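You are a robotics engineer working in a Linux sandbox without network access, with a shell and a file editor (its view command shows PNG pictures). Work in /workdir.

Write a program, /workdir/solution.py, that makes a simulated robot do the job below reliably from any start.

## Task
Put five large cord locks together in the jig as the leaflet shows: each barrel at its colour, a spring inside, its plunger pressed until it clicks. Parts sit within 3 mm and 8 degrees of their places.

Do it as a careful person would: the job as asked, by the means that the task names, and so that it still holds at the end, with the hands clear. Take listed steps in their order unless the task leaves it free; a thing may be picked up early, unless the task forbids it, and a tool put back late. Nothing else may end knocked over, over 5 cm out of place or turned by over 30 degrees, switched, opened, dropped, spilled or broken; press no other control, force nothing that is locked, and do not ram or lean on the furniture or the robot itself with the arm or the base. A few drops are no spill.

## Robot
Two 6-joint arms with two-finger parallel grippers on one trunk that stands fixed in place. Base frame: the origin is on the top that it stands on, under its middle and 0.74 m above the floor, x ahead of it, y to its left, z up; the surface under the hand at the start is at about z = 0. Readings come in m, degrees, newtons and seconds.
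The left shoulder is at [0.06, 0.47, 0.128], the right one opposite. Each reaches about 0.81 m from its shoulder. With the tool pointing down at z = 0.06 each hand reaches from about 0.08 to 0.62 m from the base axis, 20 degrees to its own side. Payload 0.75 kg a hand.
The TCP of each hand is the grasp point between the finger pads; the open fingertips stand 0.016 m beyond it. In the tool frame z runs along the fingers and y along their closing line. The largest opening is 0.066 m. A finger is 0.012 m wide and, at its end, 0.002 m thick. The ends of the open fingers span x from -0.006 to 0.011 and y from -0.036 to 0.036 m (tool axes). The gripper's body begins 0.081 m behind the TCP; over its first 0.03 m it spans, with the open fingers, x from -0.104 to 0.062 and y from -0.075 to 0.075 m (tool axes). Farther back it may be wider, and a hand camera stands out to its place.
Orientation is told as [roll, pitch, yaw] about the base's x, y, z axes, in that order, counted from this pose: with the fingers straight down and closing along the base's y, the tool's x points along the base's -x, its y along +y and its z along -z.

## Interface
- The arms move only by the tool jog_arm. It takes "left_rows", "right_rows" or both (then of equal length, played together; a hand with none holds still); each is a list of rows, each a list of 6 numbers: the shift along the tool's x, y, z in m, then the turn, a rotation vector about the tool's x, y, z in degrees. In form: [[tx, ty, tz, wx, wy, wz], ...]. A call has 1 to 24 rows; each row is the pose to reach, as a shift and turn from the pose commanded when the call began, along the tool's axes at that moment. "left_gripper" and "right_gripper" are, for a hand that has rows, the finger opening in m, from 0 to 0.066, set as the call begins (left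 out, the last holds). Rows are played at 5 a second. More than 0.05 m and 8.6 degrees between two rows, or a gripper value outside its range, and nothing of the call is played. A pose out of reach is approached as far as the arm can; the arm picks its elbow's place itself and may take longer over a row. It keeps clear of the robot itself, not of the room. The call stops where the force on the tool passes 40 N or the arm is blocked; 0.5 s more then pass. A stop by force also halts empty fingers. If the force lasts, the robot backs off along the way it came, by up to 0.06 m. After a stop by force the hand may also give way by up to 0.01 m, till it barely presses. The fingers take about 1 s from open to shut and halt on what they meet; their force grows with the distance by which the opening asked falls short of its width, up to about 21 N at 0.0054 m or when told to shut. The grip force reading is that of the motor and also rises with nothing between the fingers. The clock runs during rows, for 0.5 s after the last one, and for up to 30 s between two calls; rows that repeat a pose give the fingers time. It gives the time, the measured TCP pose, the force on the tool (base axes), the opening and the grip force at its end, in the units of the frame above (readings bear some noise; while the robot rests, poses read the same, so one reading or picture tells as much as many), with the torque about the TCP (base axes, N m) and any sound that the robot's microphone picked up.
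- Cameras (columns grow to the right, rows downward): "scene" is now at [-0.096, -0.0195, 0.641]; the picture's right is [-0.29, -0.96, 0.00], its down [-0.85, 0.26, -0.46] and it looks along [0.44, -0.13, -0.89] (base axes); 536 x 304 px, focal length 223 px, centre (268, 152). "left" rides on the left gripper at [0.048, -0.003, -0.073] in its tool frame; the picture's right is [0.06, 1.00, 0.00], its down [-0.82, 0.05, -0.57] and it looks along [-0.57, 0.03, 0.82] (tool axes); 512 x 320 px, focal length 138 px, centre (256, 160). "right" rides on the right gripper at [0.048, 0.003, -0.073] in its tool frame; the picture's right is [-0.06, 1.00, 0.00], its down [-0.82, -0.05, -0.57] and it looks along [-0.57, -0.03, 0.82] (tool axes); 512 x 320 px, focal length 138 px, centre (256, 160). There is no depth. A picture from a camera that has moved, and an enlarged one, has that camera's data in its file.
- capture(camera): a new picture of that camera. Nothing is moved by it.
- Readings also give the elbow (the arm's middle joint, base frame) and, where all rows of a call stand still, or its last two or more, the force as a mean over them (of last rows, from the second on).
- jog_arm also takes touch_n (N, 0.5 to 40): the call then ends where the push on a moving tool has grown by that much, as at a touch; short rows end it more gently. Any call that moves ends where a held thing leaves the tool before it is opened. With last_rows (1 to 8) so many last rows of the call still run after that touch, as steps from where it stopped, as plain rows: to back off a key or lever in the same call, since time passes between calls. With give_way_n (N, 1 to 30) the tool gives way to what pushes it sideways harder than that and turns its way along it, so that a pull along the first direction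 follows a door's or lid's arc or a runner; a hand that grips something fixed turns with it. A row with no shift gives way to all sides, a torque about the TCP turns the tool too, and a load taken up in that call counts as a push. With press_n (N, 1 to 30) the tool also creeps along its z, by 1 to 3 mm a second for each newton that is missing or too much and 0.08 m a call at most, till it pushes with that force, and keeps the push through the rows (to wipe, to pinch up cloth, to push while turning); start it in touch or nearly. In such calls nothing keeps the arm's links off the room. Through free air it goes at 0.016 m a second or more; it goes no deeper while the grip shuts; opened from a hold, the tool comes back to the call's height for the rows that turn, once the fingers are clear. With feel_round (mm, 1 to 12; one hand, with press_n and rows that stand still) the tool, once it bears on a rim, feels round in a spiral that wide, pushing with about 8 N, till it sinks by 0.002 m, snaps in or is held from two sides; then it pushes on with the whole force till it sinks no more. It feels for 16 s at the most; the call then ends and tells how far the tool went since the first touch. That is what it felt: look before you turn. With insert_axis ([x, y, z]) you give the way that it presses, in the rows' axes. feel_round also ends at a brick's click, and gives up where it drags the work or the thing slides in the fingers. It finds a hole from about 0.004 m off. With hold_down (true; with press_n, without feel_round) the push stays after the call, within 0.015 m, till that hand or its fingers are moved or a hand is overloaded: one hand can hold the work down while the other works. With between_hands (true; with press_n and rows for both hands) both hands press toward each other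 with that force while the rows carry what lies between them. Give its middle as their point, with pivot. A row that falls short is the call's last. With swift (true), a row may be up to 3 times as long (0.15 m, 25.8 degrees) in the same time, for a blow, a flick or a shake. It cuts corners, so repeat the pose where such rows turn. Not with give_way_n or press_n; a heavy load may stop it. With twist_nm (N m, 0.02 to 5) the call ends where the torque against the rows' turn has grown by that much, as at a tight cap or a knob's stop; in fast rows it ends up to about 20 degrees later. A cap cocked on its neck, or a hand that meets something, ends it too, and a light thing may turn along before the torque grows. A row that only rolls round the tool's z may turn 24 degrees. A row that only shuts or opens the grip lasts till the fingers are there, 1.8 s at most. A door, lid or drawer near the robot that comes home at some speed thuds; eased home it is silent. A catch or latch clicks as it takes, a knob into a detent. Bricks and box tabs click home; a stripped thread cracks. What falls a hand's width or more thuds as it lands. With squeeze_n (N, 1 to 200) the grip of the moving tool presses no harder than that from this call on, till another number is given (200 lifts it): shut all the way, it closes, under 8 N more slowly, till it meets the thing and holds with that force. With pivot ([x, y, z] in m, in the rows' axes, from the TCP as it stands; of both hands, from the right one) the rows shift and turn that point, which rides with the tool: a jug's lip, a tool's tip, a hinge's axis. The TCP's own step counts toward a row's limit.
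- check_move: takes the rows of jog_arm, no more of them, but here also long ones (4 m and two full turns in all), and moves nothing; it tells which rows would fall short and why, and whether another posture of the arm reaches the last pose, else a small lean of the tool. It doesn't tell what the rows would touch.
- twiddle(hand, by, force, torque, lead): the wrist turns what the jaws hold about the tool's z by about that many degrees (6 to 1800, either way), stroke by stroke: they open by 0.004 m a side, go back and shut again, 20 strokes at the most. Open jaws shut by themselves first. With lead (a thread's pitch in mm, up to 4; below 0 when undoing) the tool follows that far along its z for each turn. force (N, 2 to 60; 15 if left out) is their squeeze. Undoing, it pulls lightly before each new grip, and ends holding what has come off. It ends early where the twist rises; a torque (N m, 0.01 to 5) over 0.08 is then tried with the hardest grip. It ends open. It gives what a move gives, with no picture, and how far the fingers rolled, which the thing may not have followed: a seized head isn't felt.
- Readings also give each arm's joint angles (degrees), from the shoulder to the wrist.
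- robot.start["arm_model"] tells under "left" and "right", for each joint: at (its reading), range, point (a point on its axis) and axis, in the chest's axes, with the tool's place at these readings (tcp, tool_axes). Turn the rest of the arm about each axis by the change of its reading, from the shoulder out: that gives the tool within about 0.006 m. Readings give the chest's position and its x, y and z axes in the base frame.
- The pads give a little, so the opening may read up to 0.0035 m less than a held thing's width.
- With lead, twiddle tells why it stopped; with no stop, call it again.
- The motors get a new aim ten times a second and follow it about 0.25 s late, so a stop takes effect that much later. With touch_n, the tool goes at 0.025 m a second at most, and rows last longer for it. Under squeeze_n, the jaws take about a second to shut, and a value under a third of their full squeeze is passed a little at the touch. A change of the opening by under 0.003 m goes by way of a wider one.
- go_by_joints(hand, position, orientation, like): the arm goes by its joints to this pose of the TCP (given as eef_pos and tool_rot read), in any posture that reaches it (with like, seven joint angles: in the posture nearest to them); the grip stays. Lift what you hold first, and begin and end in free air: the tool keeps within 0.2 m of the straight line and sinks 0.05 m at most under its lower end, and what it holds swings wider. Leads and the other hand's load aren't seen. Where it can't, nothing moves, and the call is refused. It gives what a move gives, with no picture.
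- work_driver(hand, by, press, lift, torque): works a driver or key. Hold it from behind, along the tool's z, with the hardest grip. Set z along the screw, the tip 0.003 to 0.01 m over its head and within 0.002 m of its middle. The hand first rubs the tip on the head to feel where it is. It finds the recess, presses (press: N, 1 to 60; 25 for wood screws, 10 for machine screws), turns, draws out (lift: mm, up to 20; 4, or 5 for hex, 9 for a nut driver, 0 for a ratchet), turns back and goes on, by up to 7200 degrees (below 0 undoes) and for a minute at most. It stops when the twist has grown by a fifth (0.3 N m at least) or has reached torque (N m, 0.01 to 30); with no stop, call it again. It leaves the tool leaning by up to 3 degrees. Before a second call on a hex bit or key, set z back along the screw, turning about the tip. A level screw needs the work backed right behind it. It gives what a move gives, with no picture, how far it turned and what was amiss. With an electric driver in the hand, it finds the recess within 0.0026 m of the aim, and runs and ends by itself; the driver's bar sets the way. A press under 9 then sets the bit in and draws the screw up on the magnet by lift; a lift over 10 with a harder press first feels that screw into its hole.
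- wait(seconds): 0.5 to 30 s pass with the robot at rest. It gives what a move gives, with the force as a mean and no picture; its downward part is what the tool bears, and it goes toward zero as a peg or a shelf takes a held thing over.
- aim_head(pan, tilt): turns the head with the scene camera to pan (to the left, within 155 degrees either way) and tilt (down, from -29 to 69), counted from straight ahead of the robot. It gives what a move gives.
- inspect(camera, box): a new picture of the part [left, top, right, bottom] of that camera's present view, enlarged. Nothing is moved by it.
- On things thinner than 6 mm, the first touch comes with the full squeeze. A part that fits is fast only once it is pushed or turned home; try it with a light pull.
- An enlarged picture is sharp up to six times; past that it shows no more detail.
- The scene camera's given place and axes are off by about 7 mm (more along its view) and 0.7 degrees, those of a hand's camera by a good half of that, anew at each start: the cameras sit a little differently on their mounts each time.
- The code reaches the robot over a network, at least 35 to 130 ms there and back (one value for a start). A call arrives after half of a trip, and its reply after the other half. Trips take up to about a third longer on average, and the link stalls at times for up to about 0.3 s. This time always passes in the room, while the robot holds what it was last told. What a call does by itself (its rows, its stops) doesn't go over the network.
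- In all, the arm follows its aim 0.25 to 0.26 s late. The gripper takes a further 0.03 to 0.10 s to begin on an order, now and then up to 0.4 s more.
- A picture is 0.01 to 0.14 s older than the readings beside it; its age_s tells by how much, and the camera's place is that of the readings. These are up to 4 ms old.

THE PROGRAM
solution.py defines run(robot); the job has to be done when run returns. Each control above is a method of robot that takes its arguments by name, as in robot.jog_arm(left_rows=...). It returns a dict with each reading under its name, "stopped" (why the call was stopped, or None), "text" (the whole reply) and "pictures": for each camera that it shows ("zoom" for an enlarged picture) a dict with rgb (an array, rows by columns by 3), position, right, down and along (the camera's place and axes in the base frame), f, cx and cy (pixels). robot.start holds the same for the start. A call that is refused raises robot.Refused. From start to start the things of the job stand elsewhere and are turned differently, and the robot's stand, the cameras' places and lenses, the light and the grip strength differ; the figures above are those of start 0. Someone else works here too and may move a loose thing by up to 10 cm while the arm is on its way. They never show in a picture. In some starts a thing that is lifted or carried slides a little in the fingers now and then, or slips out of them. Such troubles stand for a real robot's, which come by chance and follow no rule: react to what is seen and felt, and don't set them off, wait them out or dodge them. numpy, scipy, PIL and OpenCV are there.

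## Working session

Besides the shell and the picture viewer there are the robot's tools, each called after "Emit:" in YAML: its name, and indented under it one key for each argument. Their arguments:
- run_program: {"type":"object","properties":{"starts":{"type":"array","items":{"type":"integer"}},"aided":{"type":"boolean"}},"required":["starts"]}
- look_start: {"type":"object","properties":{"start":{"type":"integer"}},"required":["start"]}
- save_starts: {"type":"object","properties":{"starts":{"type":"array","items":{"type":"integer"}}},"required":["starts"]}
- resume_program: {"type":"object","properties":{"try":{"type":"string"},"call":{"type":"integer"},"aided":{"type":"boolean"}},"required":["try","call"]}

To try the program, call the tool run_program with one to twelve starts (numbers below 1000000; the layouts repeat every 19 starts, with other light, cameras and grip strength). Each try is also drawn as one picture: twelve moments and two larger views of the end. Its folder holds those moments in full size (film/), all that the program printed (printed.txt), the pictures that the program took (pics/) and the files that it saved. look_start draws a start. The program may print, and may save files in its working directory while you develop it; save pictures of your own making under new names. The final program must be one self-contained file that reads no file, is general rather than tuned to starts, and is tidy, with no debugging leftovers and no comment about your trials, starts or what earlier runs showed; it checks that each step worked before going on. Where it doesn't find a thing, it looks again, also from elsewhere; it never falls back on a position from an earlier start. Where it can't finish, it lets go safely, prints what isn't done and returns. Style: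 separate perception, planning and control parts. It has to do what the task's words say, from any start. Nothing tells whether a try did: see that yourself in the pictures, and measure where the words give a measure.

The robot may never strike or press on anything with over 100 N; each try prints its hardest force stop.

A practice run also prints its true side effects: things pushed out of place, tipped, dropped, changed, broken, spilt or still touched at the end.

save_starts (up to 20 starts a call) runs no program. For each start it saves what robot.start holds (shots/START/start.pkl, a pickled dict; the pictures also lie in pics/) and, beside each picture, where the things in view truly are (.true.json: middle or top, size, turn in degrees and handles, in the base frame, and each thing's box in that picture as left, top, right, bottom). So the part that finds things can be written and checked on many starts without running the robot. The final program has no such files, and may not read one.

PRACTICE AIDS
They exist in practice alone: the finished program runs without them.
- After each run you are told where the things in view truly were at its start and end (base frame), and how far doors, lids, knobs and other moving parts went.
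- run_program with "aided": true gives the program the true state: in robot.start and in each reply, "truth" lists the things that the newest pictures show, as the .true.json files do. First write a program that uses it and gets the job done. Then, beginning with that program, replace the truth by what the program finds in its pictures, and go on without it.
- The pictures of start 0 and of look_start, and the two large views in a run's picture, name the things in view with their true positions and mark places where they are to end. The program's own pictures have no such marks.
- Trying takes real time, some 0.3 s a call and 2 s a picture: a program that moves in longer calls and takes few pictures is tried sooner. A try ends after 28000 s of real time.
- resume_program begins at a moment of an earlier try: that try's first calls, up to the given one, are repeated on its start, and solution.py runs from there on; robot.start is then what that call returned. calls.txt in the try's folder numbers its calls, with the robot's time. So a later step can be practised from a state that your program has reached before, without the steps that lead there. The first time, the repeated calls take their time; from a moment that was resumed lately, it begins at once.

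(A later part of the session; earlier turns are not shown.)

```bash
cd /workdir; cat src/50_control.py src/60_plan.py
```

```text
# ----------------------------------------------------------------------------------
# Control: an arm with soft joints
# ----------------------------------------------------------------------------------

WIDEST = 0.066


class Link:
    """The robot's controls; a call that is refused counts as a step that did not work."""

    def __init__(self, robot):
        self.robot, self.start = robot, robot.start

    def __getattr__(self, control):
        def call(**arguments):
            try:
                return getattr(self.robot, control)(**arguments)
            except self.robot.Refused as refusal:
                raise Trouble(f"{control} was refused: {refusal}") from None
        return call


class Arm:
    """Moves a hand to true poses, allowing for the arm's flaws, its sag and its friction."""

    RETREAT = np.array([0.8, -3.0, -1.5, 1.2, 1.4, 1.2]) * DEG
    LIFTING = np.array([0, -1.7, -1.0, 0, 1.0, 0]) * DEG
    FIRM = 12.0

    def __init__(self, robot, side):
        self.robot, self.side = robot, side
        self.chain = Chain(robot.start, side)
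        self.rig = Rig(self.chain)
        self.load = self.held = self.origin = None
        self.note(robot.start)
        self.command, self.adrift = self.read, True
        self.lead, self.stretched = np.zeros(6), False
        self.lens = robot.start["pictures"][side]
        self.mount = inverse(self.read) @ camera_pose(self.lens)

    def note(self, reply):
        angles = Rotation.from_euler("xyz", reply[self.side + "_tool_rot"], degrees=True)
        self.read = pose(reply[self.side + "_eef_pos"], angles.as_matrix()) @ DOWN
        self.joints = np.array(reply[self.side + "_joint angles"])[self.chain.used] * DEG
        self.width = reply[self.side + "_grip_width"]
        self.force = np.array(reply[self.side + "_wrist_force"])
        self.reply, sounds = reply, str(reply.get("heard"))
        if self.load and ("snap" in sounds or "click" in sounds or "pop" in sounds):
            self.load.clicked = "pop" not in sounds

    @property
    def tool(self):
        return self.rig.correction(self.joints) @ self.read

    def holds(self, shape):
        """Whether the fingers stand as far apart as a part of this shape keeps them."""
        spare = self.width - span_of(shape, inverse(self.held))
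        return -4.5 * MM < spare < (7 if shape is PLATE else 2) * MM

    def outline(self):
        """Points of the fingers and of what they hold, in the tool's frame."""
        return np.vstack([TIPS, carry(self.held, self.load.shape.corners)]) if self.load else TIPS

    def joints_for(self, target, near=None):
        """The joint readings at which the tool truly has this pose."""
        joints = self.chain.solve(target, near)
        if joints is None:
            raise Trouble(f"the {self.side} arm can't reach that far")
        return joints - self.rig.offsets(joints)

    def aimed(self):
        """The joint angles of the present command."""
        joints = self.chain.solve(self.command, self.joints)
        return self.joints if joints is None else joints

    def play(self, way, opening=None, **options):
        """Command these joint angles in turn."""
        path = [self.command]
        for T in map(self.chain.forward, way):
            begin = path[-1]
            step = difference(begin, T)
            count = int(max(norm(step[:3]) / 0.045, norm(step[3:]) / (8 * DEG))) + 1
            path += [between(begin, T, (i + 1) / count) for i in range(count)]
        if opening is not None:
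            options[self.side + "_gripper"] = opening
        for first in range(1, len(path), 24):
            piece = path[first:first + 24]
            rows = [difference(self.command, T) / (1, 1, 1, DEG, DEG, DEG) for T in piece]
            options[self.side + "_rows"] = np.round(rows, 6).tolist()
            self.note(self.robot.jog_arm(**options))
            self.command = piece[-1]
            if self.reply["stopped"] or "out of reach" in self.reply["text"]:
                self.command, self.adrift = self.read, True
                raise Trouble(self.reply["stopped"] or f"the {self.side} arm fell short")

    def line(self, begin, goal, step=0.04):
        """Joint angles along a straight line, with the wrist turning the way that it can."""
        a, b = (self.chain.forward(joints)[:3, 3] for joints in (begin, goal))
        count = int(max(norm(b - a) / step, abs(goal - begin).max() / (7.5 * DEG))) + 1
        way = []
        for share in np.arange(1, count) / count:
            joints = begin + share * (goal - begin)
            T = pose(a + share * (b - a), self.chain.forward(joints)[:3, :3])
            straight = self.chain.solve(T, joints)
            way.append(joints if straight is None or abs(straight - joints).max() > 1 else straight)
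        return way + [goal]

    def route(self, goal):
        """A line from the present command, bent out where the hand would come near the trunk."""
        begin = self.aimed()
        way = self.line(begin, goal)
        nearest = min(way, key=lambda joints: trunk_gap(self.chain.forward(joints), self.outline()))
        T = self.chain.forward(nearest)
        if nearest is not goal and trunk_gap(T, self.outline()) < 0.045:
            via = self.chain.solve(pose((0.08, 0, 0)) @ T, nearest)
            if via is not None:
                return self.line(begin, via) + self.line(via, goal)
        return way

    def move(self, target):
        way = self.route(self.joints_for(target))
        self.play(way + way[-1:])

    def prepare(self, target):
        """Get ready to work at another place. Far out, the shoulder rises as the tool sinks."""
        J = self.chain.jacobian(self.joints_for(raised(target, 8 * MM)))[1]
        self.stretched = np.linalg.solve(J, np.eye(6)[2])[1] > 0
        self.lead = self.LIFTING * np.eye(6)[1] * self.stretched

    def land(self, target, run=0.0, **options):
        """Come down so far onto a pose. Each joint turns as it will go on to, so friction repeats."""
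        high, goal = (self.joints_for(T) + self.lead for T in (raised(target, run), target))
        J, back = self.chain.jacobian(high)[1], self.RETREAT.copy()
        back[3] *= -np.sign(J[:3, 0] @ J[:3, 3])
        if self.stretched:
            back[1] *= -1
            back[2] += (15 * MM - J[2] @ back) / J[2, 2]
        way = self.route(high + back) + [high + back / 2, high + back / 5]
        self.play(way + self.line(way[-1], goal, 8 * MM) + [goal], **options)

    def learn(self, target, gain):
        tool = self.tool
        gap = np.r_[target[:3, 3] - tool[:3, 3], turn_vector(target[:3, :3] @ tool[:3, :3].T)]
        J = self.chain.jacobian(self.joints + self.rig.offsets(self.joints))[1]
        self.lead = np.clip(self.lead + gain * np.linalg.solve(J, gap), -6 * DEG, 6 * DEG)

    def miss(self, target, points):
        """How far sideways these points of the tool are from their places at this pose."""
        gaps = carry(self.tool, points) - carry(target, points)
        return max(norm(gaps[:, :2]).max(), abs(gaps[:, 2]).max() / 3)

    def settle(self, target, points, within, run=0.0, tries=8):
        """Land until these points of the tool are that near their places; false if they never are."""
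        for attempt in range(tries):
            self.land(target, run)
            miss = self.miss(target, points)
            if miss < within:
                return True
            self.learn(target, 1.0 if miss > 2.5 * MM and attempt < 2 else 0.6)
        return False

    def glide(self, target, lead=None, step=4 * MM):
        """Go slowly on to a near pose; the command keeps its present lead unless one is given."""
        begin = self.aimed()
        goal = self.joints_for(target, begin) + (begin - self.joints if lead is None else lead)
        self.play(self.line(begin, goal, step) + [goal])

    def excess(self, target):
        return self.tool[2, 3] - target[2, 3]

    def sink(self, target, way=UP):
        """Come down a way to a pose's height by halves: a joint that sticks makes the tool overshoot."""
        for _ in range(5):
            excess = self.excess(target)
            if excess < 0.7 * MM or self.force[2] > self.FIRM:
                break
            left = excess / 2 if excess > 6 * MM else 0
            self.glide(pose(way / way[2] * (left - excess)) @ self.tool)
            if self.excess(target) > left + 0.7 * (excess - left) > 2 * MM:
                break

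    def push(self, target):
        """Bear down by one more small step, straight toward a pose."""
        self.glide(raised(target, self.excess(target) - 3 * MM))

    def ease(self):
        """Stop bearing down."""
        if self.force[2] > self.FIRM / 2:
            self.glide(self.tool, self.lead)

    def wiggle(self, radius):
        """Circle about the present command, so that a part on a chamfer can slip in."""
        middle = self.aimed()
        circle = [pose((radius * np.cos(t), radius * np.sin(t), 0)) for t in np.arange(14) * np.pi / 6]
        way = [self.chain.solve(T @ self.command, middle) for T in circle]
        self.play([joints for joints in way if joints is not None] + [middle] * 2)

    def lift(self, target):
        """Go up to a pose: straight, or else drawing back toward the shoulder."""
        inward = np.r_[unit(self.chain.shoulder[:2] - target[:2, 3]), 0]
        poses = [pose(inward * back) @ target for back in np.arange(0, 0.1, 0.01)]
        poses = (T for T in poses if self.chain.room(self.chain.solve(T))[2] > 8 * DEG)
        self.glide(next(poses, target), self.LIFTING, 12 * MM)
        if self.adrift:
            self.anchor()

    def grip(self, opening, **options):
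        self.play([self.aimed()] * 6, opening, **options)

    def anchor(self):
        """Make the robot's command and the one kept here the same again."""
        angles = Rotation.from_matrix((self.command @ DOWN)[:3, :3]).as_euler("xyz", degrees=True)
        self.note(self.robot.go_by_joints(
            hand=self.side, position=self.command[:3, 3].tolist(), orientation=angles.tolist(),
            like=list(self.reply[self.side + "_joint angles"])))
        self.adrift = False


# ----------------------------------------------------------------------------------
# Planning: which hand takes a part, and how
# ----------------------------------------------------------------------------------

class Handling(NamedTuple):
    """In millimetres: how deep the fingers take a part, and heights of its foot in the jig."""
    depth: float
    clear: float
    mouth: float
    home: float
    within: float


HANDLING = {
    PLATE: Handling(depth=11, clear=PIN_TOP, mouth=PIN_TOP, home=BASE_TOP, within=1.4),
    BARREL: Handling(depth=12, clear=RIM, mouth=BASE_TOP + PLATE_TOP, home=BASE_TOP, within=0.9),
    SPRING: Handling(depth=7, clear=RIM, mouth=RIM, home=RIM - 6, within=1.0),
    PLUNGER: Handling(depth=11, clear=RIM + 18, mouth=RIM, home=RIM - 14, within=0.9),
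}
CRUISE = 0.09
# Sections of a finger: z, its thickness, and its two edges in x.
FINGER = ((16, 2.4, -2, 8), (10, 5, -4, 9), (4, 7.5, -6, 10), (-6, 12, -10, 12.5), (-18, 17, -14, 15),
          (-32, 23, -20, 18), (-45, 40, -24, 22))


class Plan(NamedTuple):
    cost: float
    arm: Arm
    start: np.ndarray
    grip: np.ndarray
    spot: np.ndarray = None


def opening_for(shape, grip):
    return span_of(shape, grip) + 13 * MM


def hand_points(opening):
    """Points on the open fingers and on the front of the gripper's body."""
    finger = [(x, y, z) for z, thick, back, front in FINGER
              for x in (back, (back + front) / 2, front) for y in (0, thick)]
    finger, front = np.array(finger) * MM + (0, opening / 2, 0), BODY[::2]
    return np.concatenate([finger, finger * (1, -1, 1), *(front + front[:, None]) / 2])


def grip_on(shape, yaw, lean):
    """A pose of the tool in a part's frame, turned about the part's z and about the closing line."""
    height = shape.size[2] - HANDLING[shape].depth * MM + TIPS[0, 2] - PAD[2]
    return flat(0, 0, height, yaw * DEG) @ DOWN @ pose(-PAD) @ swung(lean)


def grips_for(shape):
    """The grips with which a part can go into the jig: across its narrow way."""
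    return [grip_on(shape, yaw, lean) for yaw in (0, 180) for lean in fan(30, 10)]


def crosswise_grips(shape, leans):
    """Grips along a part's long way, a little shallower. With a steep one it can be stood up."""
    places = [(x * MM, ROW * MM, 0) for x in (-18, 18)] if shape is PLATE else [(0, 0, 0)]
    return [pose(place) @ grip_on(shape, side * 90, side * lean) @ pose(-2 * MM * UP)
            for place in places for side in (-1, 1) for lean in leans]


def entered(arm):
    """The height of a held part's foot once it has entered; for a spring, as low as the fingers go."""
    if arm.load.shape is SPRING:
        return RIM + 1.5 - carry(inverse(arm.held), TIPS * (1, 0, 1))[:, 2].min() / MM
    return HANDLING[arm.load.shape].mouth - 7.5


def aloft(tool, points=TIPS):
    """The pose above this one at which these points of the tool clear everything."""
    return raised(tool, max(CRUISE - carry(tool, points)[:, 2].min(), 0))


def footprint(shape):
    """Points that cover the table under a shape."""
    a, b = (np.linspace(-half, half, int(half / 0.006) + 2) for half in shape.lumps[0].max(0)[:2])
    return np.array([(x, y, 0) for x in a for y in b])


def gap_to(points, things):
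    """How near the points come to the boxes round these things' lumps."""
    gap = np.inf
    for thing in things:
        if norm(points - thing.pose[:3, 3]).min() < norm(thing.shape.corners).max() + 0.06:
            local = carry(inverse(thing.pose), points)
            for lump in thing.shape.lumps:
                beyond = np.maximum(lump.min(0) - local, local - lump.max(0))
                gap = min(gap, norm(np.maximum(beyond, 0)).min())
    return gap


def shortfall(value, enough, unit_step):
    return (max(enough - value, 0) / unit_step) ** 2


class Planner:
    """Weighs the ways to bring a part to its place."""

    RELAY, LYING = 4.0, 10.0
    STEEP = (38, 45, 52)

    def __init__(self, arms, bench):
        self.arms, self.bench = arms, bench

    def posture_cost(self, arm, tool):
        if norm(tool[:2, 3] - arm.chain.shoulder[:2]) > 0.72:
            return np.inf
        joints = arm.chain.solve(tool)
        room = arm.chain.room(joints) / DEG
        if room.min() < 12:
            return np.inf
        body, points = carry(tool, BODY), arm.chain.walk(joints)[1]
        leaflet = (self.bench.room_ahead(body) + body[:, 2] * np.tan(20 * DEG)).min()
        forearm = norm(np.linspace(points[2, :2], points[4, :2], 12)).min()
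        trunk = min(trunk_gap(tool), trunk_gap(arm.chain.forward(joints - arm.rig.offsets(joints))))
        return (shortfall(room[2], 56, 12) + shortfall(joints[4] / DEG, 30, 10)
                + shortfall(leaflet, 0.02, 0.008) + shortfall(forearm, 0.1, 0.015)
                + shortfall(trunk, 0.07, 0.015) + shortfall(trunk, 0.045, 0.003))

    def cost(self, arm, thing, place, grip, crowded=True):
        """How awkward it is to hold a part at a place with this grip."""
        tool, shape = place @ grip, thing.shape
        lean = tilt_of(tool @ DOWN) / (30 * DEG)
        high = aloft(tool, np.vstack([TIPS, carry(inverse(grip), shape.corners)]))
        cost = self.posture_cost(arm, high) / 2 if lean < 1.8 else np.inf
        if cost == np.inf:
            return cost
        others = [other for other in self.bench.standing() if other is not thing and crowded]
        hand = carry(tool, hand_points(opening_for(shape, grip)))
        return (cost + self.posture_cost(arm, tool) / 2 + lean ** 2
                + shortfall(gap_to(hand, others), 0.006, 0.002) + shortfall(hand[:, 2].min(), -MM, MM)
                + shortfall(carry(tool, BODY)[:, 2].min(), 0.014, 0.005))

    def seat_of(self, thing):
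        height = HANDLING[thing.shape].home * MM
        return levelled(self.bench.jig.pose) @ pose((*thing.seat[:2], height))

    def free_spots(self, thing):
        """Clear places on the table that both hands reach well: the best poses, with their costs.

        A part that can't be stood up from where it lies may be laid down there again.
        """
        taken = [carry(other.pose, footprint(other.shape))[:, :2]
                 for other in self.bench.standing() if other is not thing]
        obstacles = KDTree(np.concatenate(taken + [self.bench.clutter]))
        spots, points = [], footprint(thing.shape)
        for x, y in itertools.product(np.arange(0.12, 0.4, 0.02), np.arange(-0.2, 0.21, 0.02)):
            reach = max(norm(arm.chain.shoulder[:2] - (x, y)) for arm in self.arms)
            cost = shortfall(0.48, reach, 0.04) + shortfall(np.hypot(x, y), 0.17, 0.03)
            for spot in turned(flat(x, y), range(0, 360, 30)):
                gap = obstacles.query(carry(spot, points)[:, :2])[0].min()
                spots.append((cost + shortfall(gap, 0.035, 0.012) + shortfall(gap, 0.015, 0.002), spot))
        spots = sorted(spots, key=cost_of)[:36]
        return spots + [(cost + self.LYING, spot @ lying(thing.shape))
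                        for cost, spot in spots if thing.shape is not PLATE]

    def puts(self, thing):
        """Each hand with each grip, and how awkward it is at the part's place in the jig."""
        return [Plan(self.cost(arm, thing, self.seat_of(thing), grip, False), arm, None, grip)
                for arm in self.arms for grip in grips_for(thing.shape)]

    def take(self, arm, thing, grip):
        """The easiest way to pick a part up with this hand and grip, unlike those that have failed."""
        def cost(start):
            again = sum(hand is arm and alike(tool, start @ grip, spread(15, 15))
                        for hand, tool in thing.misses)
            return self.cost(arm, thing, start, grip) + self.RELAY * again ** 2
        return min((Plan(cost(start), arm, start, grip) for start in twins(thing.shape, thing.pose)),
                   key=cost_of)

    def plan(self, thing):
        """The easiest way: straight into the jig, or first to a spot for another grip."""
        puts = self.puts(thing)
        takes = [self.take(put.arm, thing, put.grip) for put in puts]
        plans = [take._replace(cost=take.cost + put.cost if stands(thing.pose) else np.inf)
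                 for take, put in zip(takes, puts)]
        if min(map(cost_of, plans)) > self.RELAY:
            plans += self.relays(thing, takes, puts)
        best = min(plans, key=cost_of)
        if best.cost == np.inf:
            raise Trouble(f"no hand can bring the {thing} to its place")
        return best

    def relays(self, thing, takes, puts):
        """Ways to bring a part to a free spot, weighed with what remains to do from there."""
        shape, fallen = thing.shape, tilt_of(thing.pose) > 60 * DEG
        crosswise = crosswise_grips(shape, (*self.STEEP, 90) if fallen else fan(20, 10))
        takes = takes + [self.take(arm, thing, grip) for arm in self.arms for grip in crosswise]
        takes, puts = sorted(takes, key=cost_of)[:16 if fallen else 4], sorted(puts, key=cost_of)[:3]
        steep = crosswise_grips(shape, self.STEEP[::2])
        lifts = [Plan(0, arm, None, grip) for arm in self.arms for grip in steep]
        plans = []
        for cost, spot in self.free_spots(thing):
            if fallen or stands(spot):
                cost += self.RELAY + min(step.cost + self.cost(step.arm, thing, spot, step.grip)
                                         for step in (puts if stands(spot) else lifts))
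                plans += [Plan(cost + so_far + self.cost(arm, thing, spot, grip), arm, start, grip, spot)
                          for so_far, arm, start, grip, _ in takes if so_far < np.inf]
        return plans

    def resting_place(self, arm):
        """Where a hand can best stand the part that it holds."""
        spots = self.free_spots(arm.load) + [(1.0, arm.origin)] * (arm.origin is not None)
        return min(((cost + self.cost(arm, arm.load, spot, inverse(arm.held)), spot)
                    for cost, spot in spots), key=cost_of)[1]

    def viewpoint(self, arm, thing, yaw, lean, roll):
        """A pose from which a hand's camera sees a thing, slanting as much as the reach asks."""
        point = thing.pose[:3, 3] + (0, 0, 0.015)
        outward = point[:2] - arm.chain.shoulder[:2]
        heading = turn((0, 0, np.arctan2(outward[1], outward[0])))
        for slant in np.arange(0, 61, 10) * DEG:
            R = heading @ turn((0, -slant, 0)) @ turn((0, 0, yaw * DEG)) @ DOWN[:3, :3]
            R = R @ turn((0, lean * DEG, 0)) @ turn((roll * DEG, 0, 0))
            tool = pose(point - R @ (0.02, 0, 0.1 / max(-R[2, 2], 0.45)), R)
            if self.posture_cost(arm, tool) < 2:
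                return tool
        return None

    def overhead(self, arm, point):
        """A pose, turned little from the present one, whose camera looks straight down on a point."""
        poses = []
        for yaw, lean in itertools.product((0, -45, 45, -90, 90, 180), range(-30, 31, 10)):
            tool = flat(0, 0, 0, yaw_of(arm.tool @ DOWN) + yaw * DEG) @ DOWN @ swung(lean)
            camera = tool @ arm.mount
            if -camera[2, 2] > np.cos(37 * DEG):
                tool = aloft(pose(np.r_[point[:2] - camera[:2, 3], 0]) @ tool)
                poses.append((self.posture_cost(arm, tool) + abs(yaw) / 90 + abs(lean) / 60, tool))
        return min(poses, key=cost_of)[1]


def cost_of(plan):
    return plan[0]
```

```bash
cd /workdir; cat dev/build.sh; dev/build.sh; wc solution.py; python3 -m pyflakes solution.py 2>&1 | head; grep -n "print(" solution.py; grep -n "open(\|truth\|pickle\|np.load\|imread" solution.py; cp solution.py dev/solution_clean_029.py; md5sum solution.py
```

```text
#!/bin/bash
# usage: build.sh [extra files...]  -> solution.py
cd /workdir; cat src/[0-7]*.py "$@" > solution.py; python3 -c "import ast;ast.parse(open('solution.py').read())"
 2070 11543 95436 solution.py
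python3.13: No module named pyflakes
1504:def footprint(shape):
1573:        taken = [carry(other.pose, footprint(other.shape))[:, :2]
1576:        spots, points = [], footprint(thing.shape)
1714:                print(f"Looking again: {trouble}.")
2018:            print(f"Again: {trouble}.")
2060:        print("Not done: " + ", ".join(undone) + "." if undone else "All five locks are put together.")
2068:        print(f"Stopped: {trouble}.")
b4761dbe650bbf1072c75e84182b5b0a  solution.py
```

Emit:
run_program:
  starts: [1000,1001,1002,1003,1004,1005,1006,1007,1008,1009,1010,1011]
  aided: false

```text
start 1000: the program ran to its end; ended at 947 s after 558 calls; force stops 0; side effects: none; picture: runs/029_start1000/film.png
truly, at the start (base frame, m): jig base middle [0.34, 0.255, 0.019], turned -90.0 degrees; nest plate middle [0.122, 0.173, 0.007], turned -128.0 degrees; red lock barrel middle [0.326, 0.515, 0.016], turned -66.0 degrees; yellow lock barrel middle [0.194, 0.343, 0.016], turned -72.0 degrees; green lock barrel middle [0.239, 0.481, 0.016], turned -30.0 degrees; blue lock barrel middle [0.425, 0.428, 0.016], turned 80.0 degrees; white lock barrel middle [0.32, 0.423, 0.016], turned -32.0 degrees; red lock plunger middle [0.396, 0.012, 0.016], turned -52.0 degrees; yellow lock plunger middle [0.306, 0.039, 0.016], turned -34.0 degrees; green lock plunger middle [0.262, 0.214, 0.016], turned 142.0 degrees; blue lock plunger middle [0.145, -0.039, 0.016], turned 179.0 degrees; white lock plunger middle [0.245, 0.145, 0.016], turned 146.0 degrees; spindle gear middle [0.375, -0.35, 0.038], turned -90.0 degrees; thumb nut middle [0.45, -0.34, 0.008], turned -90.0 degrees; leaflet middle [0.609, -0.565, 0.133], turned -90.0 degrees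; large gear middle [0.27, -0.35, 0.018], turned -90.0 degrees
truly, at the end (base frame, m): jig base middle [0.34, 0.255, 0.019], turned -90.0 degrees; nest plate middle [0.338, 0.255, 0.025], turned -90.0 degrees; red lock barrel middle [0.34, 0.327, 0.034], turned -90.0 degrees; yellow lock barrel middle [0.34, 0.291, 0.034], turned -90.0 degrees; green lock barrel middle [0.34, 0.255, 0.034], turned -90.0 degrees; blue lock barrel middle [0.341, 0.219, 0.034], turned -90.0 degrees; white lock barrel middle [0.341, 0.182, 0.034], turned -90.0 degrees; red lock plunger middle [0.34, 0.327, 0.051], turned 90.0 degrees; yellow lock plunger middle [0.34, 0.291, 0.051], turned -90.0 degrees; green lock plunger middle [0.34, 0.255, 0.051], turned 90.0 degrees; blue lock plunger middle [0.341, 0.219, 0.051], turned 90.0 degrees; white lock plunger middle [0.341, 0.182, 0.051], turned 90.0 degrees; gear bridge middle [0.235, -0.553, 0.005], turned -88.0 degrees; large gear middle [0.27, -0.35, 0.018], turned -90.0 degrees; spindle gear middle [0.375, -0.35, 0.038], turned -90.0 degrees; idler gear middle [0.33, -0.265, 0.005], turned -90.0 degrees
All five locks are put together.

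start 1001: the program ran to its end; ended at 1116 s after 620 calls; force stops 0; side effects: none; picture: runs/029_start1001/film.png
truly, at the start (base frame, m): jig base middle [0.34, 0.055, 0.019], turned -90.0 degrees; nest plate middle [0.211, 0.049, 0.007], turned -87.0 degrees; red lock barrel middle [0.282, 0.313, 0.016], turned -100.0 degrees; large coil spring middle [0.453, 0.143, 0.008], turned -66.0 degrees; yellow lock barrel middle [0.172, 0.21, 0.016], turned -119.0 degrees; large coil spring middle [0.352, 0.206, 0.008], turned -26.0 degrees; green lock barrel middle [0.073, 0.161, 0.016], turned 101.0 degrees; large coil spring middle [0.411, 0.116, 0.008], turned -139.0 degrees; blue lock barrel middle [0.403, 0.247, 0.016], turned -102.0 degrees; white lock barrel middle [0.307, 0.265, 0.016], turned 3.0 degrees; large coil spring middle [0.452, 0.017, 0.008], turned -22.0 degrees; red lock plunger middle [0.405, -0.133, 0.016], turned -51.0 degrees; yellow lock plunger middle [0.301, -0.183, 0.016], turned 10.0 degrees; green lock plunger middle [0.127, -0.024, 0.016], turned 74.0 degrees; blue lock plunger middle [0.103, -0.116, 0.016], turned -46.0 degrees; white lock plunger middle [0.295, -0.115, 0.016], turned 35.0 degrees
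truly, at the end (base frame, m): jig base middle [0.34, 0.055, 0.019], turned -90.0 degrees; nest plate middle [0.338, 0.055, 0.025], turned -90.0 degrees; red lock barrel middle [0.34, 0.127, 0.034], turned -90.0 degrees; large coil spring middle [0.34, 0.091, 0.028], turned 154.0 degrees; yellow lock barrel middle [0.34, 0.091, 0.034], turned -90.0 degrees; green lock barrel middle [0.341, 0.054, 0.034], turned 90.0 degrees; large coil spring middle [0.341, 0.054, 0.028], turned 118.0 degrees; blue lock barrel middle [0.34, 0.018, 0.034], turned 90.0 degrees; white lock barrel middle [0.341, -0.018, 0.034], turned 90.0 degrees; large coil spring middle [0.341, -0.017, 0.028], turned -42.0 degrees; red lock plunger middle [0.34, 0.127, 0.051], turned -90.0 degrees; yellow lock plunger middle [0.34, 0.091, 0.051], turned -90.0 degrees; green lock plunger middle [0.341, 0.054, 0.051], turned 90.0 degrees; blue lock plunger middle [0.34, 0.018, 0.051], turned -91.0 degrees; white lock plunger middle [0.341, -0.018, 0.051], turned -90.0 degrees; large gear middle [0.27, -0.55, 0.018], turned -90.0 degrees
Again: the nest plate isn't where it was.
All five locks are put together.

start 1002: the program ran to its end; ended at 1013 s after 575 calls; force stops 0; side effects: none; picture: runs/029_start1002/film.png
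truly, at the start (base frame, m): jig base middle [0.267, 0.048, 0.019], turned -94.0 degrees; nest plate middle [0.174, 0.055, 0.007], turned -91.0 degrees; red lock barrel middle [0.24, 0.364, 0.016], turned 134.0 degrees; large coil spring middle [0.413, 0.228, 0.008], turned 155.0 degrees; yellow lock barrel middle [0.323, 0.231, 0.016], turned 6.0 degrees; large coil spring middle [0.365, 0.058, 0.008], turned -160.0 degrees; green lock barrel middle [0.011, 0.172, 0.016], turned -152.0 degrees; blue lock barrel middle [0.403, 0.101, 0.016], turned -134.0 degrees; white lock barrel middle [0.368, 0.267, 0.016], turned 2.0 degrees; large coil spring middle [0.278, -0.135, 0.008], turned 179.0 degrees; red lock plunger middle [0.414, -0.144, 0.016], turned -109.0 degrees; yellow lock plunger middle [0.286, -0.234, 0.016], turned -61.0 degrees; green lock plunger middle [0.333, -0.126, 0.016], turned 170.0 degrees; blue lock plunger middle [0.238, -0.212, 0.016], turned 75.0 degrees; white lock plunger middle [0.185, -0.168, 0.016], turned -76.0 degrees; leaflet middle [0.564, 0.061, 0.133], turned -91.0 degrees
truly, at the end (base frame, m): jig base middle [0.267, 0.048, 0.019], turned -94.0 degrees; nest plate middle [0.265, 0.049, 0.025], turned -94.0 degrees; red lock barrel middle [0.272, 0.121, 0.034], turned -94.0 degrees; yellow lock barrel middle [0.27, 0.085, 0.034], turned -94.0 degrees; blue lock barrel middle [0.264, 0.012, 0.034], turned -94.0 degrees; white lock barrel middle [0.263, -0.023, 0.034], turned -94.0 degrees; large coil spring middle [0.262, -0.023, 0.028], turned 104.0 degrees; red lock plunger middle [0.272, 0.121, 0.051], turned -93.0 degrees; yellow lock plunger middle [0.27, 0.085, 0.051], turned 87.0 degrees; green lock plunger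 middle [0.267, 0.049, 0.051], turned 86.0 degrees; blue lock plunger middle [0.264, 0.012, 0.051], turned -95.0 degrees; white lock plunger middle [0.263, -0.023, 0.051], turned 86.0 degrees; idler gear middle [0.28, -0.465, 0.005], turned -90.0 degrees; large gear middle [0.22, -0.55, 0.018], turned -90.0 degrees; spindle gear middle [0.325, -0.55, 0.038], turned -90.0 degrees; thumb nut middle [0.39, -0.465, 0.008], turned -90.0 degrees
Again: the spring for the yellow lock isn't where it was.
All five locks are put together.

start 1003: the program ran to its end; ended at 1026 s after 539 calls; force stops 0; side effects: none; picture: runs/029_start1003/film.png
truly, at the start (base frame, m): jig base middle [0.29, 0.005, 0.019], turned -90.0 degrees; nest plate middle [0.164, -0.014, 0.007], turned 107.0 degrees; red lock barrel middle [0.244, 0.204, 0.016], turned 86.0 degrees; large coil spring middle [0.41, 0.13, 0.008], turned 107.0 degrees; yellow lock barrel middle [0.209, 0.135, 0.016], turned 10.0 degrees; large coil spring middle [0.35, 0.192, 0.008], turned 65.0 degrees; green lock barrel middle [0.074, 0.259, 0.016], turned -92.0 degrees; large coil spring middle [0.397, 0.025, 0.008], turned 43.0 degrees; blue lock barrel middle [0.362, 0.253, 0.016], turned -3.0 degrees; large coil spring middle [0.358, -0.048, 0.008], turned -170.0 degrees; white lock barrel middle [0.391, 0.073, 0.016], turned 115.0 degrees; large coil spring middle [0.404, -0.072, 0.008], turned 3.0 degrees; red lock plunger middle [0.387, -0.227, 0.016], turned -100.0 degrees; yellow lock plunger middle [0.338, -0.265, 0.016], turned 24.0 degrees; green lock plunger middle [0.212, -0.174, 0.016], turned 67.0 degrees; blue lock plunger middle [0.21, -0.253, 0.016], turned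 -98.0 degrees
truly, at the end (base frame, m): jig base middle [0.29, 0.005, 0.019], turned -90.0 degrees; nest plate middle [0.288, 0.005, 0.025], turned -90.0 degrees; red lock barrel middle [0.29, 0.078, 0.034], turned 89.0 degrees; large coil spring middle [0.29, 0.041, 0.028], turned -61.0 degrees; yellow lock barrel middle [0.29, 0.042, 0.034], turned -90.0 degrees; large coil spring middle [0.29, 0.078, 0.028], turned 2.0 degrees; green lock barrel middle [0.29, 0.006, 0.034], turned 90.0 degrees; large coil spring middle [0.29, 0.006, 0.028], turned 45.0 degrees; blue lock barrel middle [0.291, -0.03, 0.034], turned -90.0 degrees; large coil spring middle [0.29, -0.03, 0.028], turned 120.0 degrees; white lock barrel middle [0.291, -0.067, 0.034], turned 90.0 degrees; large coil spring middle [0.291, -0.066, 0.028], turned 27.0 degrees; red lock plunger middle [0.29, 0.078, 0.051], turned 90.0 degrees; yellow lock plunger middle [0.29, 0.042, 0.051], turned -90.0 degrees; green lock plunger middle [0.29, 0.006, 0.051], turned -90.0 degrees; blue lock plunger middle [0.291, -0.03, 0.051], turned 90.0 degrees
Again: the yellow barrel isn't where it was.
All five locks are put together.

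start 1004: the program ran to its end; ended at 1113 s after 597 calls; force stops 0; side effects: none; picture: runs/029_start1004/film.png
truly, at the start (base frame, m): jig base middle [0.34, -0.045, 0.019], turned -90.0 degrees; nest plate middle [0.114, -0.081, 0.007], turned 88.0 degrees; red lock barrel middle [0.493, 0.268, 0.016], turned 180.0 degrees; large coil spring middle [0.456, 0.003, 0.008], turned 152.0 degrees; yellow lock barrel middle [0.21, 0.177, 0.016], turned 130.0 degrees; large coil spring middle [0.472, 0.104, 0.008], turned -30.0 degrees; green lock barrel middle [0.383, 0.298, 0.016], turned -3.0 degrees; large coil spring middle [0.428, 0.047, 0.008], turned -147.0 degrees; blue lock barrel middle [0.389, 0.184, 0.016], turned -69.0 degrees; large coil spring middle [0.422, -0.156, 0.008], turned 161.0 degrees; white lock barrel middle [0.409, 0.097, 0.016], turned -135.0 degrees; large coil spring middle [0.439, -0.053, 0.008], turned -85.0 degrees; red lock plunger middle [0.442, -0.235, 0.016], turned 23.0 degrees; yellow lock plunger middle [0.345, -0.345, 0.016], turned -149.0 degrees; green lock plunger middle [0.203, -0.068, 0.016], turned -99.0 degrees; blue lock plunger middle [0.356, -0.289, 0.016], turned -31.0 degrees
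truly, at the end (base frame, m): jig base middle [0.34, -0.045, 0.019], turned -90.0 degrees; nest plate middle [0.338, -0.045, 0.025], turned -90.0 degrees; red lock barrel middle [0.34, 0.027, 0.034], turned 90.0 degrees; yellow lock barrel middle [0.341, -0.008, 0.034], turned -91.0 degrees; green lock barrel middle [0.341, -0.045, 0.034], turned 90.0 degrees; large coil spring middle [0.34, -0.008, 0.028], turned -176.0 degrees; blue lock barrel middle [0.341, -0.08, 0.034], turned -89.0 degrees; large coil spring middle [0.341, -0.117, 0.028], turned 60.0 degrees; white lock barrel middle [0.341, -0.117, 0.034], turned -90.0 degrees; red lock plunger middle [0.34, 0.027, 0.051], turned 90.0 degrees; yellow lock plunger middle [0.341, -0.008, 0.051], turned 89.0 degrees; green lock plunger middle [0.341, -0.045, 0.051], turned 90.0 degrees; blue lock plunger middle [0.341, -0.08, 0.051], turned -90.0 degrees; white lock plunger middle [0.341, -0.117, 0.051], turned 89.0 degrees; idler gear middle [0.33, -0.565, 0.005], turned -90.0 degrees; large gear middle [0.27, -0.65, 0.018], turned -90.0 degrees
All five locks are put together.

start 1005: the program ran to its end; ended at 1129 s after 629 calls; force stops 0; side effects: none; picture: runs/029_start1005/film.png
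truly, at the start (base frame, m): jig base middle [0.34, 0.055, 0.019], turned -90.0 degrees; nest plate middle [0.17, 0.066, 0.007], turned -116.0 degrees; red lock barrel middle [0.348, 0.259, 0.016], turned -133.0 degrees; yellow lock barrel middle [0.336, 0.314, 0.016], turned 15.0 degrees; large coil spring middle [0.422, 0.042, 0.008], turned 70.0 degrees; green lock barrel middle [0.224, 0.3, 0.016], turned 51.0 degrees; blue lock barrel middle [0.416, 0.158, 0.016], turned 53.0 degrees; large coil spring middle [0.428, -0.049, 0.008], turned 49.0 degrees; white lock barrel middle [0.285, 0.219, 0.016], turned -159.0 degrees; large coil spring middle [0.458, -0.094, 0.008], turned -31.0 degrees; red lock plunger middle [0.35, -0.193, 0.016], turned -96.0 degrees; yellow lock plunger middle [0.333, -0.264, 0.016], turned 157.0 degrees; green lock plunger middle [0.154, -0.099, 0.016], turned -110.0 degrees; blue lock plunger middle [0.272, -0.209, 0.016], turned 140.0 degrees; white lock plunger middle [0.392, -0.121, 0.016], turned -39.0 degrees; leaflet middle [0.609, 0.055, 0.133], turned -90.0 degrees
truly, at the end (base frame, m): jig base middle [0.34, 0.055, 0.019], turned -90.0 degrees; nest plate middle [0.338, 0.055, 0.025], turned -90.0 degrees; red lock barrel middle [0.34, 0.126, 0.034], turned 90.0 degrees; yellow lock barrel middle [0.34, 0.09, 0.034], turned 90.0 degrees; large coil spring middle [0.34, 0.09, 0.028], turned 31.0 degrees; green lock barrel middle [0.34, 0.054, 0.034], turned 91.0 degrees; blue lock barrel middle [0.34, 0.018, 0.034], turned -90.0 degrees; large coil spring middle [0.34, 0.018, 0.028], turned 61.0 degrees; white lock barrel middle [0.34, -0.018, 0.034], turned -91.0 degrees; large coil spring middle [0.34, -0.018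, 0.028], turned 43.0 degrees; red lock plunger middle [0.34, 0.126, 0.051], turned 90.0 degrees; yellow lock plunger middle [0.34, 0.09, 0.051], turned 90.0 degrees; green lock plunger middle [0.34, 0.054, 0.051], turned -89.0 degrees; blue lock plunger middle [0.34, 0.018, 0.051], turned 90.0 degrees; white lock plunger middle [0.34, -0.018, 0.051], turned -90.0 degrees; large gear middle [0.27, -0.55, 0.018], turned -90.0 degrees
Again: the fingers don't come down round the spring for the blue lock.
All five locks are put together.

start 1006: the program ran to its end; ended at 1085 s after 573 calls; force stops 0; side effects: none; picture: runs/029_start1006/film.png
truly, at the start (base frame, m): jig base middle [0.34, -0.045, 0.019], turned -90.0 degrees; nest plate middle [0.232, -0.148, 0.007], turned -100.0 degrees; red lock barrel middle [0.436, 0.312, 0.016], turned 0.0 degrees; large coil spring middle [0.367, 0.123, 0.008], turned 8.0 degrees; yellow lock barrel middle [0.223, 0.062, 0.016], turned -28.0 degrees; large coil spring middle [0.457, -0.029, 0.008], turned 35.0 degrees; green lock barrel middle [0.12, 0.168, 0.016], turned -75.0 degrees; large coil spring middle [0.421, 0.007, 0.008], turned 6.0 degrees; blue lock barrel middle [0.419, 0.089, 0.016], turned 28.0 degrees; large coil spring middle [0.406, -0.083, 0.008], turned -34.0 degrees; white lock barrel middle [0.359, 0.223, 0.016], turned -105.0 degrees; red lock plunger middle [0.413, -0.228, 0.016], turned 92.0 degrees; yellow lock plunger middle [0.493, -0.315, 0.016], turned 94.0 degrees; green lock plunger middle [0.259, -0.351, 0.016], turned -99.0 degrees; blue lock plunger middle [0.308, -0.361, 0.016], turned -88.0 degrees; white lock plunger middle [0.335, -0.209, 0.016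], turned 42.0 degrees
truly, at the end (base frame, m): jig base middle [0.34, -0.045, 0.019], turned -90.0 degrees; nest plate middle [0.338, -0.045, 0.025], turned -90.0 degrees; red lock barrel middle [0.341, 0.027, 0.034], turned -90.0 degrees; large coil spring middle [0.341, 0.027, 0.028], turned -65.0 degrees; yellow lock barrel middle [0.341, -0.008, 0.034], turned -89.0 degrees; large coil spring middle [0.341, -0.044, 0.028], turned 60.0 degrees; green lock barrel middle [0.341, -0.044, 0.034], turned 90.0 degrees; large coil spring middle [0.341, -0.009, 0.028], turned -34.0 degrees; blue lock barrel middle [0.341, -0.08, 0.034], turned -90.0 degrees; large coil spring middle [0.341, -0.08, 0.028], turned -113.0 degrees; white lock barrel middle [0.341, -0.116, 0.034], turned 90.0 degrees; red lock plunger middle [0.341, 0.027, 0.051], turned 90.0 degrees; yellow lock plunger middle [0.341, -0.008, 0.051], turned 90.0 degrees; green lock plunger middle [0.341, -0.044, 0.051], turned 91.0 degrees; blue lock plunger middle [0.341, -0.08, 0.051], turned 90.0 degrees; white lock plunger middle [0.341, -0.116, 0.051], turned -90.0 degrees
Again: the yellow barrel isn't where it was.
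All five locks are put together.

start 1007: the program ran to its end; ended at 1100 s after 578 calls; force stops 0; side effects: none; picture: runs/029_start1007/film.png
truly, at the start (base frame, m): jig base middle [0.24, -0.045, 0.019], turned -90.0 degrees; nest plate middle [0.12, -0.054, 0.007], turned -89.0 degrees; red lock barrel middle [0.182, 0.151, 0.016], turned 144.0 degrees; large coil spring middle [0.35, 0.082, 0.008], turned -84.0 degrees; yellow lock barrel middle [0.158, 0.099, 0.016], turned 151.0 degrees; large coil spring middle [0.323, -0.018, 0.008], turned -85.0 degrees; green lock barrel middle [0.128, 0.164, 0.016], turned -31.0 degrees; large coil spring middle [0.311, -0.14, 0.008], turned -177.0 degrees; blue lock barrel middle [0.335, 0.145, 0.016], turned 176.0 degrees; large coil spring middle [0.36, -0.12, 0.008], turned 12.0 degrees; white lock barrel middle [0.368, 0.031, 0.016], turned -17.0 degrees; large coil spring middle [0.225, -0.207, 0.008], turned -74.0 degrees; red lock plunger middle [0.253, -0.271, 0.016], turned -54.0 degrees; yellow lock plunger middle [0.328, -0.426, 0.016], turned -58.0 degrees; green lock plunger middle [0.062, -0.173, 0.016], turned -48.0 degrees; blue lock plunger middle [0.137, -0.302, 0.016], turned -51.0 degrees
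truly, at the end (base frame, m): jig base middle [0.24, -0.045, 0.019], turned -90.0 degrees; nest plate middle [0.238, -0.045, 0.025], turned -90.0 degrees; red lock barrel middle [0.241, 0.028, 0.034], turned 90.0 degrees; yellow lock barrel middle [0.241, -0.008, 0.034], turned 90.0 degrees; large coil spring middle [0.241, -0.008, 0.028], turned -14.0 degrees; green lock barrel middle [0.241, -0.044, 0.034], turned 90.0 degrees; large coil spring middle [0.24, -0.08, 0.028], turned 98.0 degrees; blue lock barrel middle [0.24, -0.081, 0.034], turned 90.0 degrees; large coil spring middle [0.241, -0.044, 0.028], turned 150.0 degrees; white lock barrel middle [0.24, -0.116, 0.034], turned -90.0 degrees; large coil spring middle [0.24, -0.117, 0.028], turned 132.0 degrees; red lock plunger middle [0.241, 0.028, 0.051], turned 90.0 degrees; yellow lock plunger middle [0.241, -0.008, 0.051], turned -90.0 degrees; green lock plunger middle [0.241, -0.044, 0.051], turned 91.0 degrees; blue lock plunger middle [0.24, -0.081, 0.051], turned -90.0 degrees; white lock plunger middle [0.24, -0.116, 0.051], turned 90.0 degrees
All five locks are put together.

start 1008: the program ran to its end; ended at 992 s after 530 calls; force stops 0; side effects: none; picture: runs/029_start1008/film.png
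truly, at the start (base frame, m): jig base middle [0.34, 0.005, 0.019], turned -90.0 degrees; nest plate middle [0.156, -0.019, 0.007], turned -94.0 degrees; red lock barrel middle [0.261, 0.274, 0.016], turned -126.0 degrees; large coil spring middle [0.347, 0.175, 0.008], turned 13.0 degrees; yellow lock barrel middle [0.208, 0.136, 0.016], turned 124.0 degrees; green lock barrel middle [0.38, 0.314, 0.016], turned 140.0 degrees; large coil spring middle [0.461, -0.05, 0.008], turned 12.0 degrees; blue lock barrel middle [0.356, 0.213, 0.016], turned -160.0 degrees; white lock barrel middle [0.442, 0.177, 0.016], turned 127.0 degrees; large coil spring middle [0.419, -0.074, 0.008], turned 141.0 degrees; red lock plunger middle [0.417, -0.227, 0.016], turned -150.0 degrees; yellow lock plunger middle [0.381, -0.273, 0.016], turned -41.0 degrees; green lock plunger middle [0.291, -0.255, 0.016], turned 162.0 degrees; blue lock plunger middle [0.275, -0.315, 0.016], turned 94.0 degrees; white lock plunger middle [0.409, -0.148, 0.016], turned -145.0 degrees; leaflet middle [0.597, 0.002, 0.133], turned -90.0 degrees
truly, at the end (base frame, m): jig base middle [0.34, 0.005, 0.019], turned -90.0 degrees; nest plate middle [0.338, 0.005, 0.025], turned -90.0 degrees; red lock barrel middle [0.341, 0.077, 0.034], turned 89.0 degrees; yellow lock barrel middle [0.34, 0.041, 0.034], turned 90.0 degrees; green lock barrel middle [0.341, 0.005, 0.034], turned -90.0 degrees; blue lock barrel middle [0.341, -0.031, 0.034], turned 90.0 degrees; white lock barrel middle [0.341, -0.066, 0.034], turned 90.0 degrees; red lock plunger middle [0.341, 0.077, 0.051], turned -91.0 degrees; yellow lock plunger middle [0.34, 0.041, 0.051], turned -90.0 degrees; green lock plunger middle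 [0.341, 0.005, 0.051], turned 90.0 degrees; blue lock plunger middle [0.341, -0.031, 0.051], turned -90.0 degrees; white lock plunger middle [0.341, -0.066, 0.051], turned 90.0 degrees; idler gear middle [0.33, -0.515, 0.005], turned -90.0 degrees; large gear middle [0.27, -0.6, 0.018], turned -90.0 degrees; spindle gear middle [0.375, -0.6, 0.038], turned -90.0 degrees; thumb nut middle [0.44, -0.515, 0.008], turned -90.0 degrees
All five locks are put together.

start 1009: the program ran to its end; ended at 998 s after 552 calls; force stops 0; side effects: none; picture: runs/029_start1009/film.png
truly, at the start (base frame, m): jig base middle [0.34, 0.005, 0.019], turned -90.0 degrees; nest plate middle [0.161, -0.042, 0.007], turned -72.0 degrees; red lock barrel middle [0.385, 0.292, 0.016], turned 74.0 degrees; large coil spring middle [0.414, 0.17, 0.008], turned -121.0 degrees; yellow lock barrel middle [0.315, 0.158, 0.016], turned -167.0 degrees; large coil spring middle [0.423, 0.116, 0.008], turned -89.0 degrees; green lock barrel middle [0.151, 0.144, 0.016], turned -50.0 degrees; large coil spring middle [0.385, -0.162, 0.008], turned 85.0 degrees; blue lock barrel middle [0.407, 0.239, 0.016], turned 70.0 degrees; large coil spring middle [0.476, 0.014, 0.008], turned 128.0 degrees; white lock barrel middle [0.476, 0.153, 0.016], turned 67.0 degrees; large coil spring middle [0.465, -0.027, 0.008], turned -43.0 degrees; red lock plunger middle [0.437, -0.258, 0.016], turned 100.0 degrees; yellow lock plunger middle [0.477, -0.247, 0.016], turned -97.0 degrees; green lock plunger middle [0.34, -0.217, 0.016], turned 68.0 degrees; blue lock plunger middle [0.326, -0.359, 0.016], turned -30.0 degrees
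truly, at the end (base frame, m): jig base middle [0.34, 0.005, 0.019], turned -90.0 degrees; nest plate middle [0.338, 0.005, 0.025], turned -90.0 degrees; red lock barrel middle [0.34, 0.078, 0.034], turned -91.0 degrees; large coil spring middle [0.341, 0.078, 0.028], turned 132.0 degrees; yellow lock barrel middle [0.34, 0.041, 0.034], turned 90.0 degrees; large coil spring middle [0.34, 0.041, 0.028], turned 179.0 degrees; green lock barrel middle [0.34, 0.005, 0.034], turned 89.0 degrees; large coil spring middle [0.341, -0.067, 0.028], turned -10.0 degrees; blue lock barrel middle [0.34, -0.031, 0.034], turned -91.0 degrees; white lock barrel middle [0.341, -0.067, 0.034], turned -90.0 degrees; red lock plunger middle [0.34, 0.078, 0.051], turned -90.0 degrees; yellow lock plunger middle [0.34, 0.041, 0.051], turned -90.0 degrees; green lock plunger middle [0.34, 0.005, 0.051], turned -90.0 degrees; blue lock plunger middle [0.34, -0.031, 0.051], turned -91.0 degrees; white lock plunger middle [0.341, -0.067, 0.051], turned -90.0 degrees; idler gear middle [0.33, -0.515, 0.005], turned -90.0 degrees
All five locks are put together.

start 1010: the program ran to its end; ended at 1040 s after 548 calls; force stops 0; side effects: none; picture: runs/029_start1010/film.png
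truly, at the start (base frame, m): jig base middle [0.34, 0.055, 0.019], turned -90.0 degrees; nest plate middle [0.138, 0.077, 0.007], turned 94.0 degrees; red lock barrel middle [0.51, 0.356, 0.016], turned 133.0 degrees; large coil spring middle [0.453, 0.187, 0.008], turned 41.0 degrees; yellow lock barrel middle [0.204, 0.191, 0.016], turned 0.0 degrees; large coil spring middle [0.414, 0.252, 0.008], turned 175.0 degrees; green lock barrel middle [0.275, 0.327, 0.016], turned -10.0 degrees; blue lock barrel middle [0.455, 0.363, 0.016], turned 98.0 degrees; white lock barrel middle [0.27, 0.189, 0.016], turned 55.0 degrees; large coil spring middle [0.445, -0.046, 0.008], turned -50.0 degrees; red lock plunger middle [0.434, -0.144, 0.016], turned -104.0 degrees; yellow lock plunger middle [0.327, -0.112, 0.016], turned 30.0 degrees; green lock plunger middle [0.24, -0.052, 0.016], turned -140.0 degrees; blue lock plunger middle [0.277, -0.284, 0.016], turned 96.0 degrees; white lock plunger middle [0.388, -0.16, 0.016], turned 48.0 degrees; leaflet middle [0.609, 0.055, 0.133], turned -90.0 degrees
truly, at the end (base frame, m): jig base middle [0.34, 0.055, 0.019], turned -90.0 degrees; nest plate middle [0.338, 0.055, 0.025], turned -90.0 degrees; yellow lock barrel middle [0.34, 0.09, 0.034], turned 90.0 degrees; green lock barrel middle [0.341, 0.054, 0.034], turned 90.0 degrees; blue lock barrel middle [0.341, 0.019, 0.034], turned 90.0 degrees; white lock barrel middle [0.34, -0.018, 0.034], turned -90.0 degrees; red lock plunger middle [0.341, 0.126, 0.051], turned -90.0 degrees; yellow lock plunger middle [0.34, 0.09, 0.051], turned 90.0 degrees; green lock plunger middle [0.341, 0.054, 0.051], turned -90.0 degrees; blue lock plunger middle [0.341, 0.019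, 0.051], turned -90.0 degrees; white lock plunger middle [0.34, -0.018, 0.051], turned -90.0 degrees; large gear middle [0.27, -0.55, 0.018], turned -90.0 degrees; idler gear middle [0.33, -0.465, 0.005], turned -90.0 degrees; spindle gear middle [0.375, -0.55, 0.038], turned -90.0 degrees; thumb nut middle [0.44, -0.465, 0.008], turned -90.0 degrees; thumb nut middle [0.45, -0.54, 0.008], turned -90.0 degrees
All five locks are put together.

start 1011: the program ran to its end; ended at 1079 s after 573 calls; force stops 0; side effects: none; picture: runs/029_start1011/film.png
truly, at the start (base frame, m): jig base middle [0.24, -0.045, 0.019], turned -90.0 degrees; nest plate middle [0.137, -0.099, 0.007], turned -102.0 degrees; red lock barrel middle [0.229, 0.183, 0.016], turned 80.0 degrees; large coil spring middle [0.365, 0.08, 0.008], turned -39.0 degrees; yellow lock barrel middle [0.128, 0.067, 0.016], turned 54.0 degrees; large coil spring middle [0.307, 0.07, 0.008], turned -167.0 degrees; green lock barrel middle [0.196, 0.126, 0.016], turned -130.0 degrees; large coil spring middle [0.35, -0.05, 0.008], turned -110.0 degrees; blue lock barrel middle [0.309, 0.141, 0.016], turned -26.0 degrees; large coil spring middle [0.296, -0.227, 0.008], turned 46.0 degrees; white lock barrel middle [0.261, 0.131, 0.016], turned 153.0 degrees; large coil spring middle [0.377, -0.102, 0.008], turned -28.0 degrees; red lock plunger middle [0.184, -0.304, 0.016], turned 106.0 degrees; yellow lock plunger middle [0.297, -0.36, 0.016], turned -14.0 degrees; green lock plunger middle [0.021, -0.289, 0.016], turned -48.0 degrees; blue lock plunger middle [0.163, -0.25, 0.016], turned 128.0 degrees
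truly, at the end (base frame, m): jig base middle [0.24, -0.045, 0.019], turned -90.0 degrees; nest plate middle [0.238, -0.045, 0.025], turned -90.0 degrees; red lock barrel middle [0.241, 0.028, 0.034], turned -90.0 degrees; large coil spring middle [0.24, 0.027, 0.028], turned 61.0 degrees; yellow lock barrel middle [0.241, -0.008, 0.034], turned -90.0 degrees; large coil spring middle [0.24, -0.008, 0.028], turned 105.0 degrees; green lock barrel middle [0.24, -0.044, 0.034], turned 90.0 degrees; large coil spring middle [0.24, -0.045, 0.028], turned 76.0 degrees; blue lock barrel middle [0.241, -0.08, 0.034], turned -90.0 degrees; large coil spring middle [0.241, -0.116, 0.028], turned -33.0 degrees; white lock barrel middle [0.241, -0.116, 0.034], turned 90.0 degrees; red lock plunger middle [0.241, 0.028, 0.051], turned -89.0 degrees; yellow lock plunger middle [0.241, -0.008, 0.051], turned -90.0 degrees; green lock plunger middle [0.24, -0.044, 0.051], turned 90.0 degrees; blue lock plunger middle [0.241, -0.08, 0.051], turned -89.0 degrees; white lock plunger middle [0.241, -0.116, 0.051], turned 91.0 degrees
Again: the green plunger isn't where it was.
All five locks are put together.
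```

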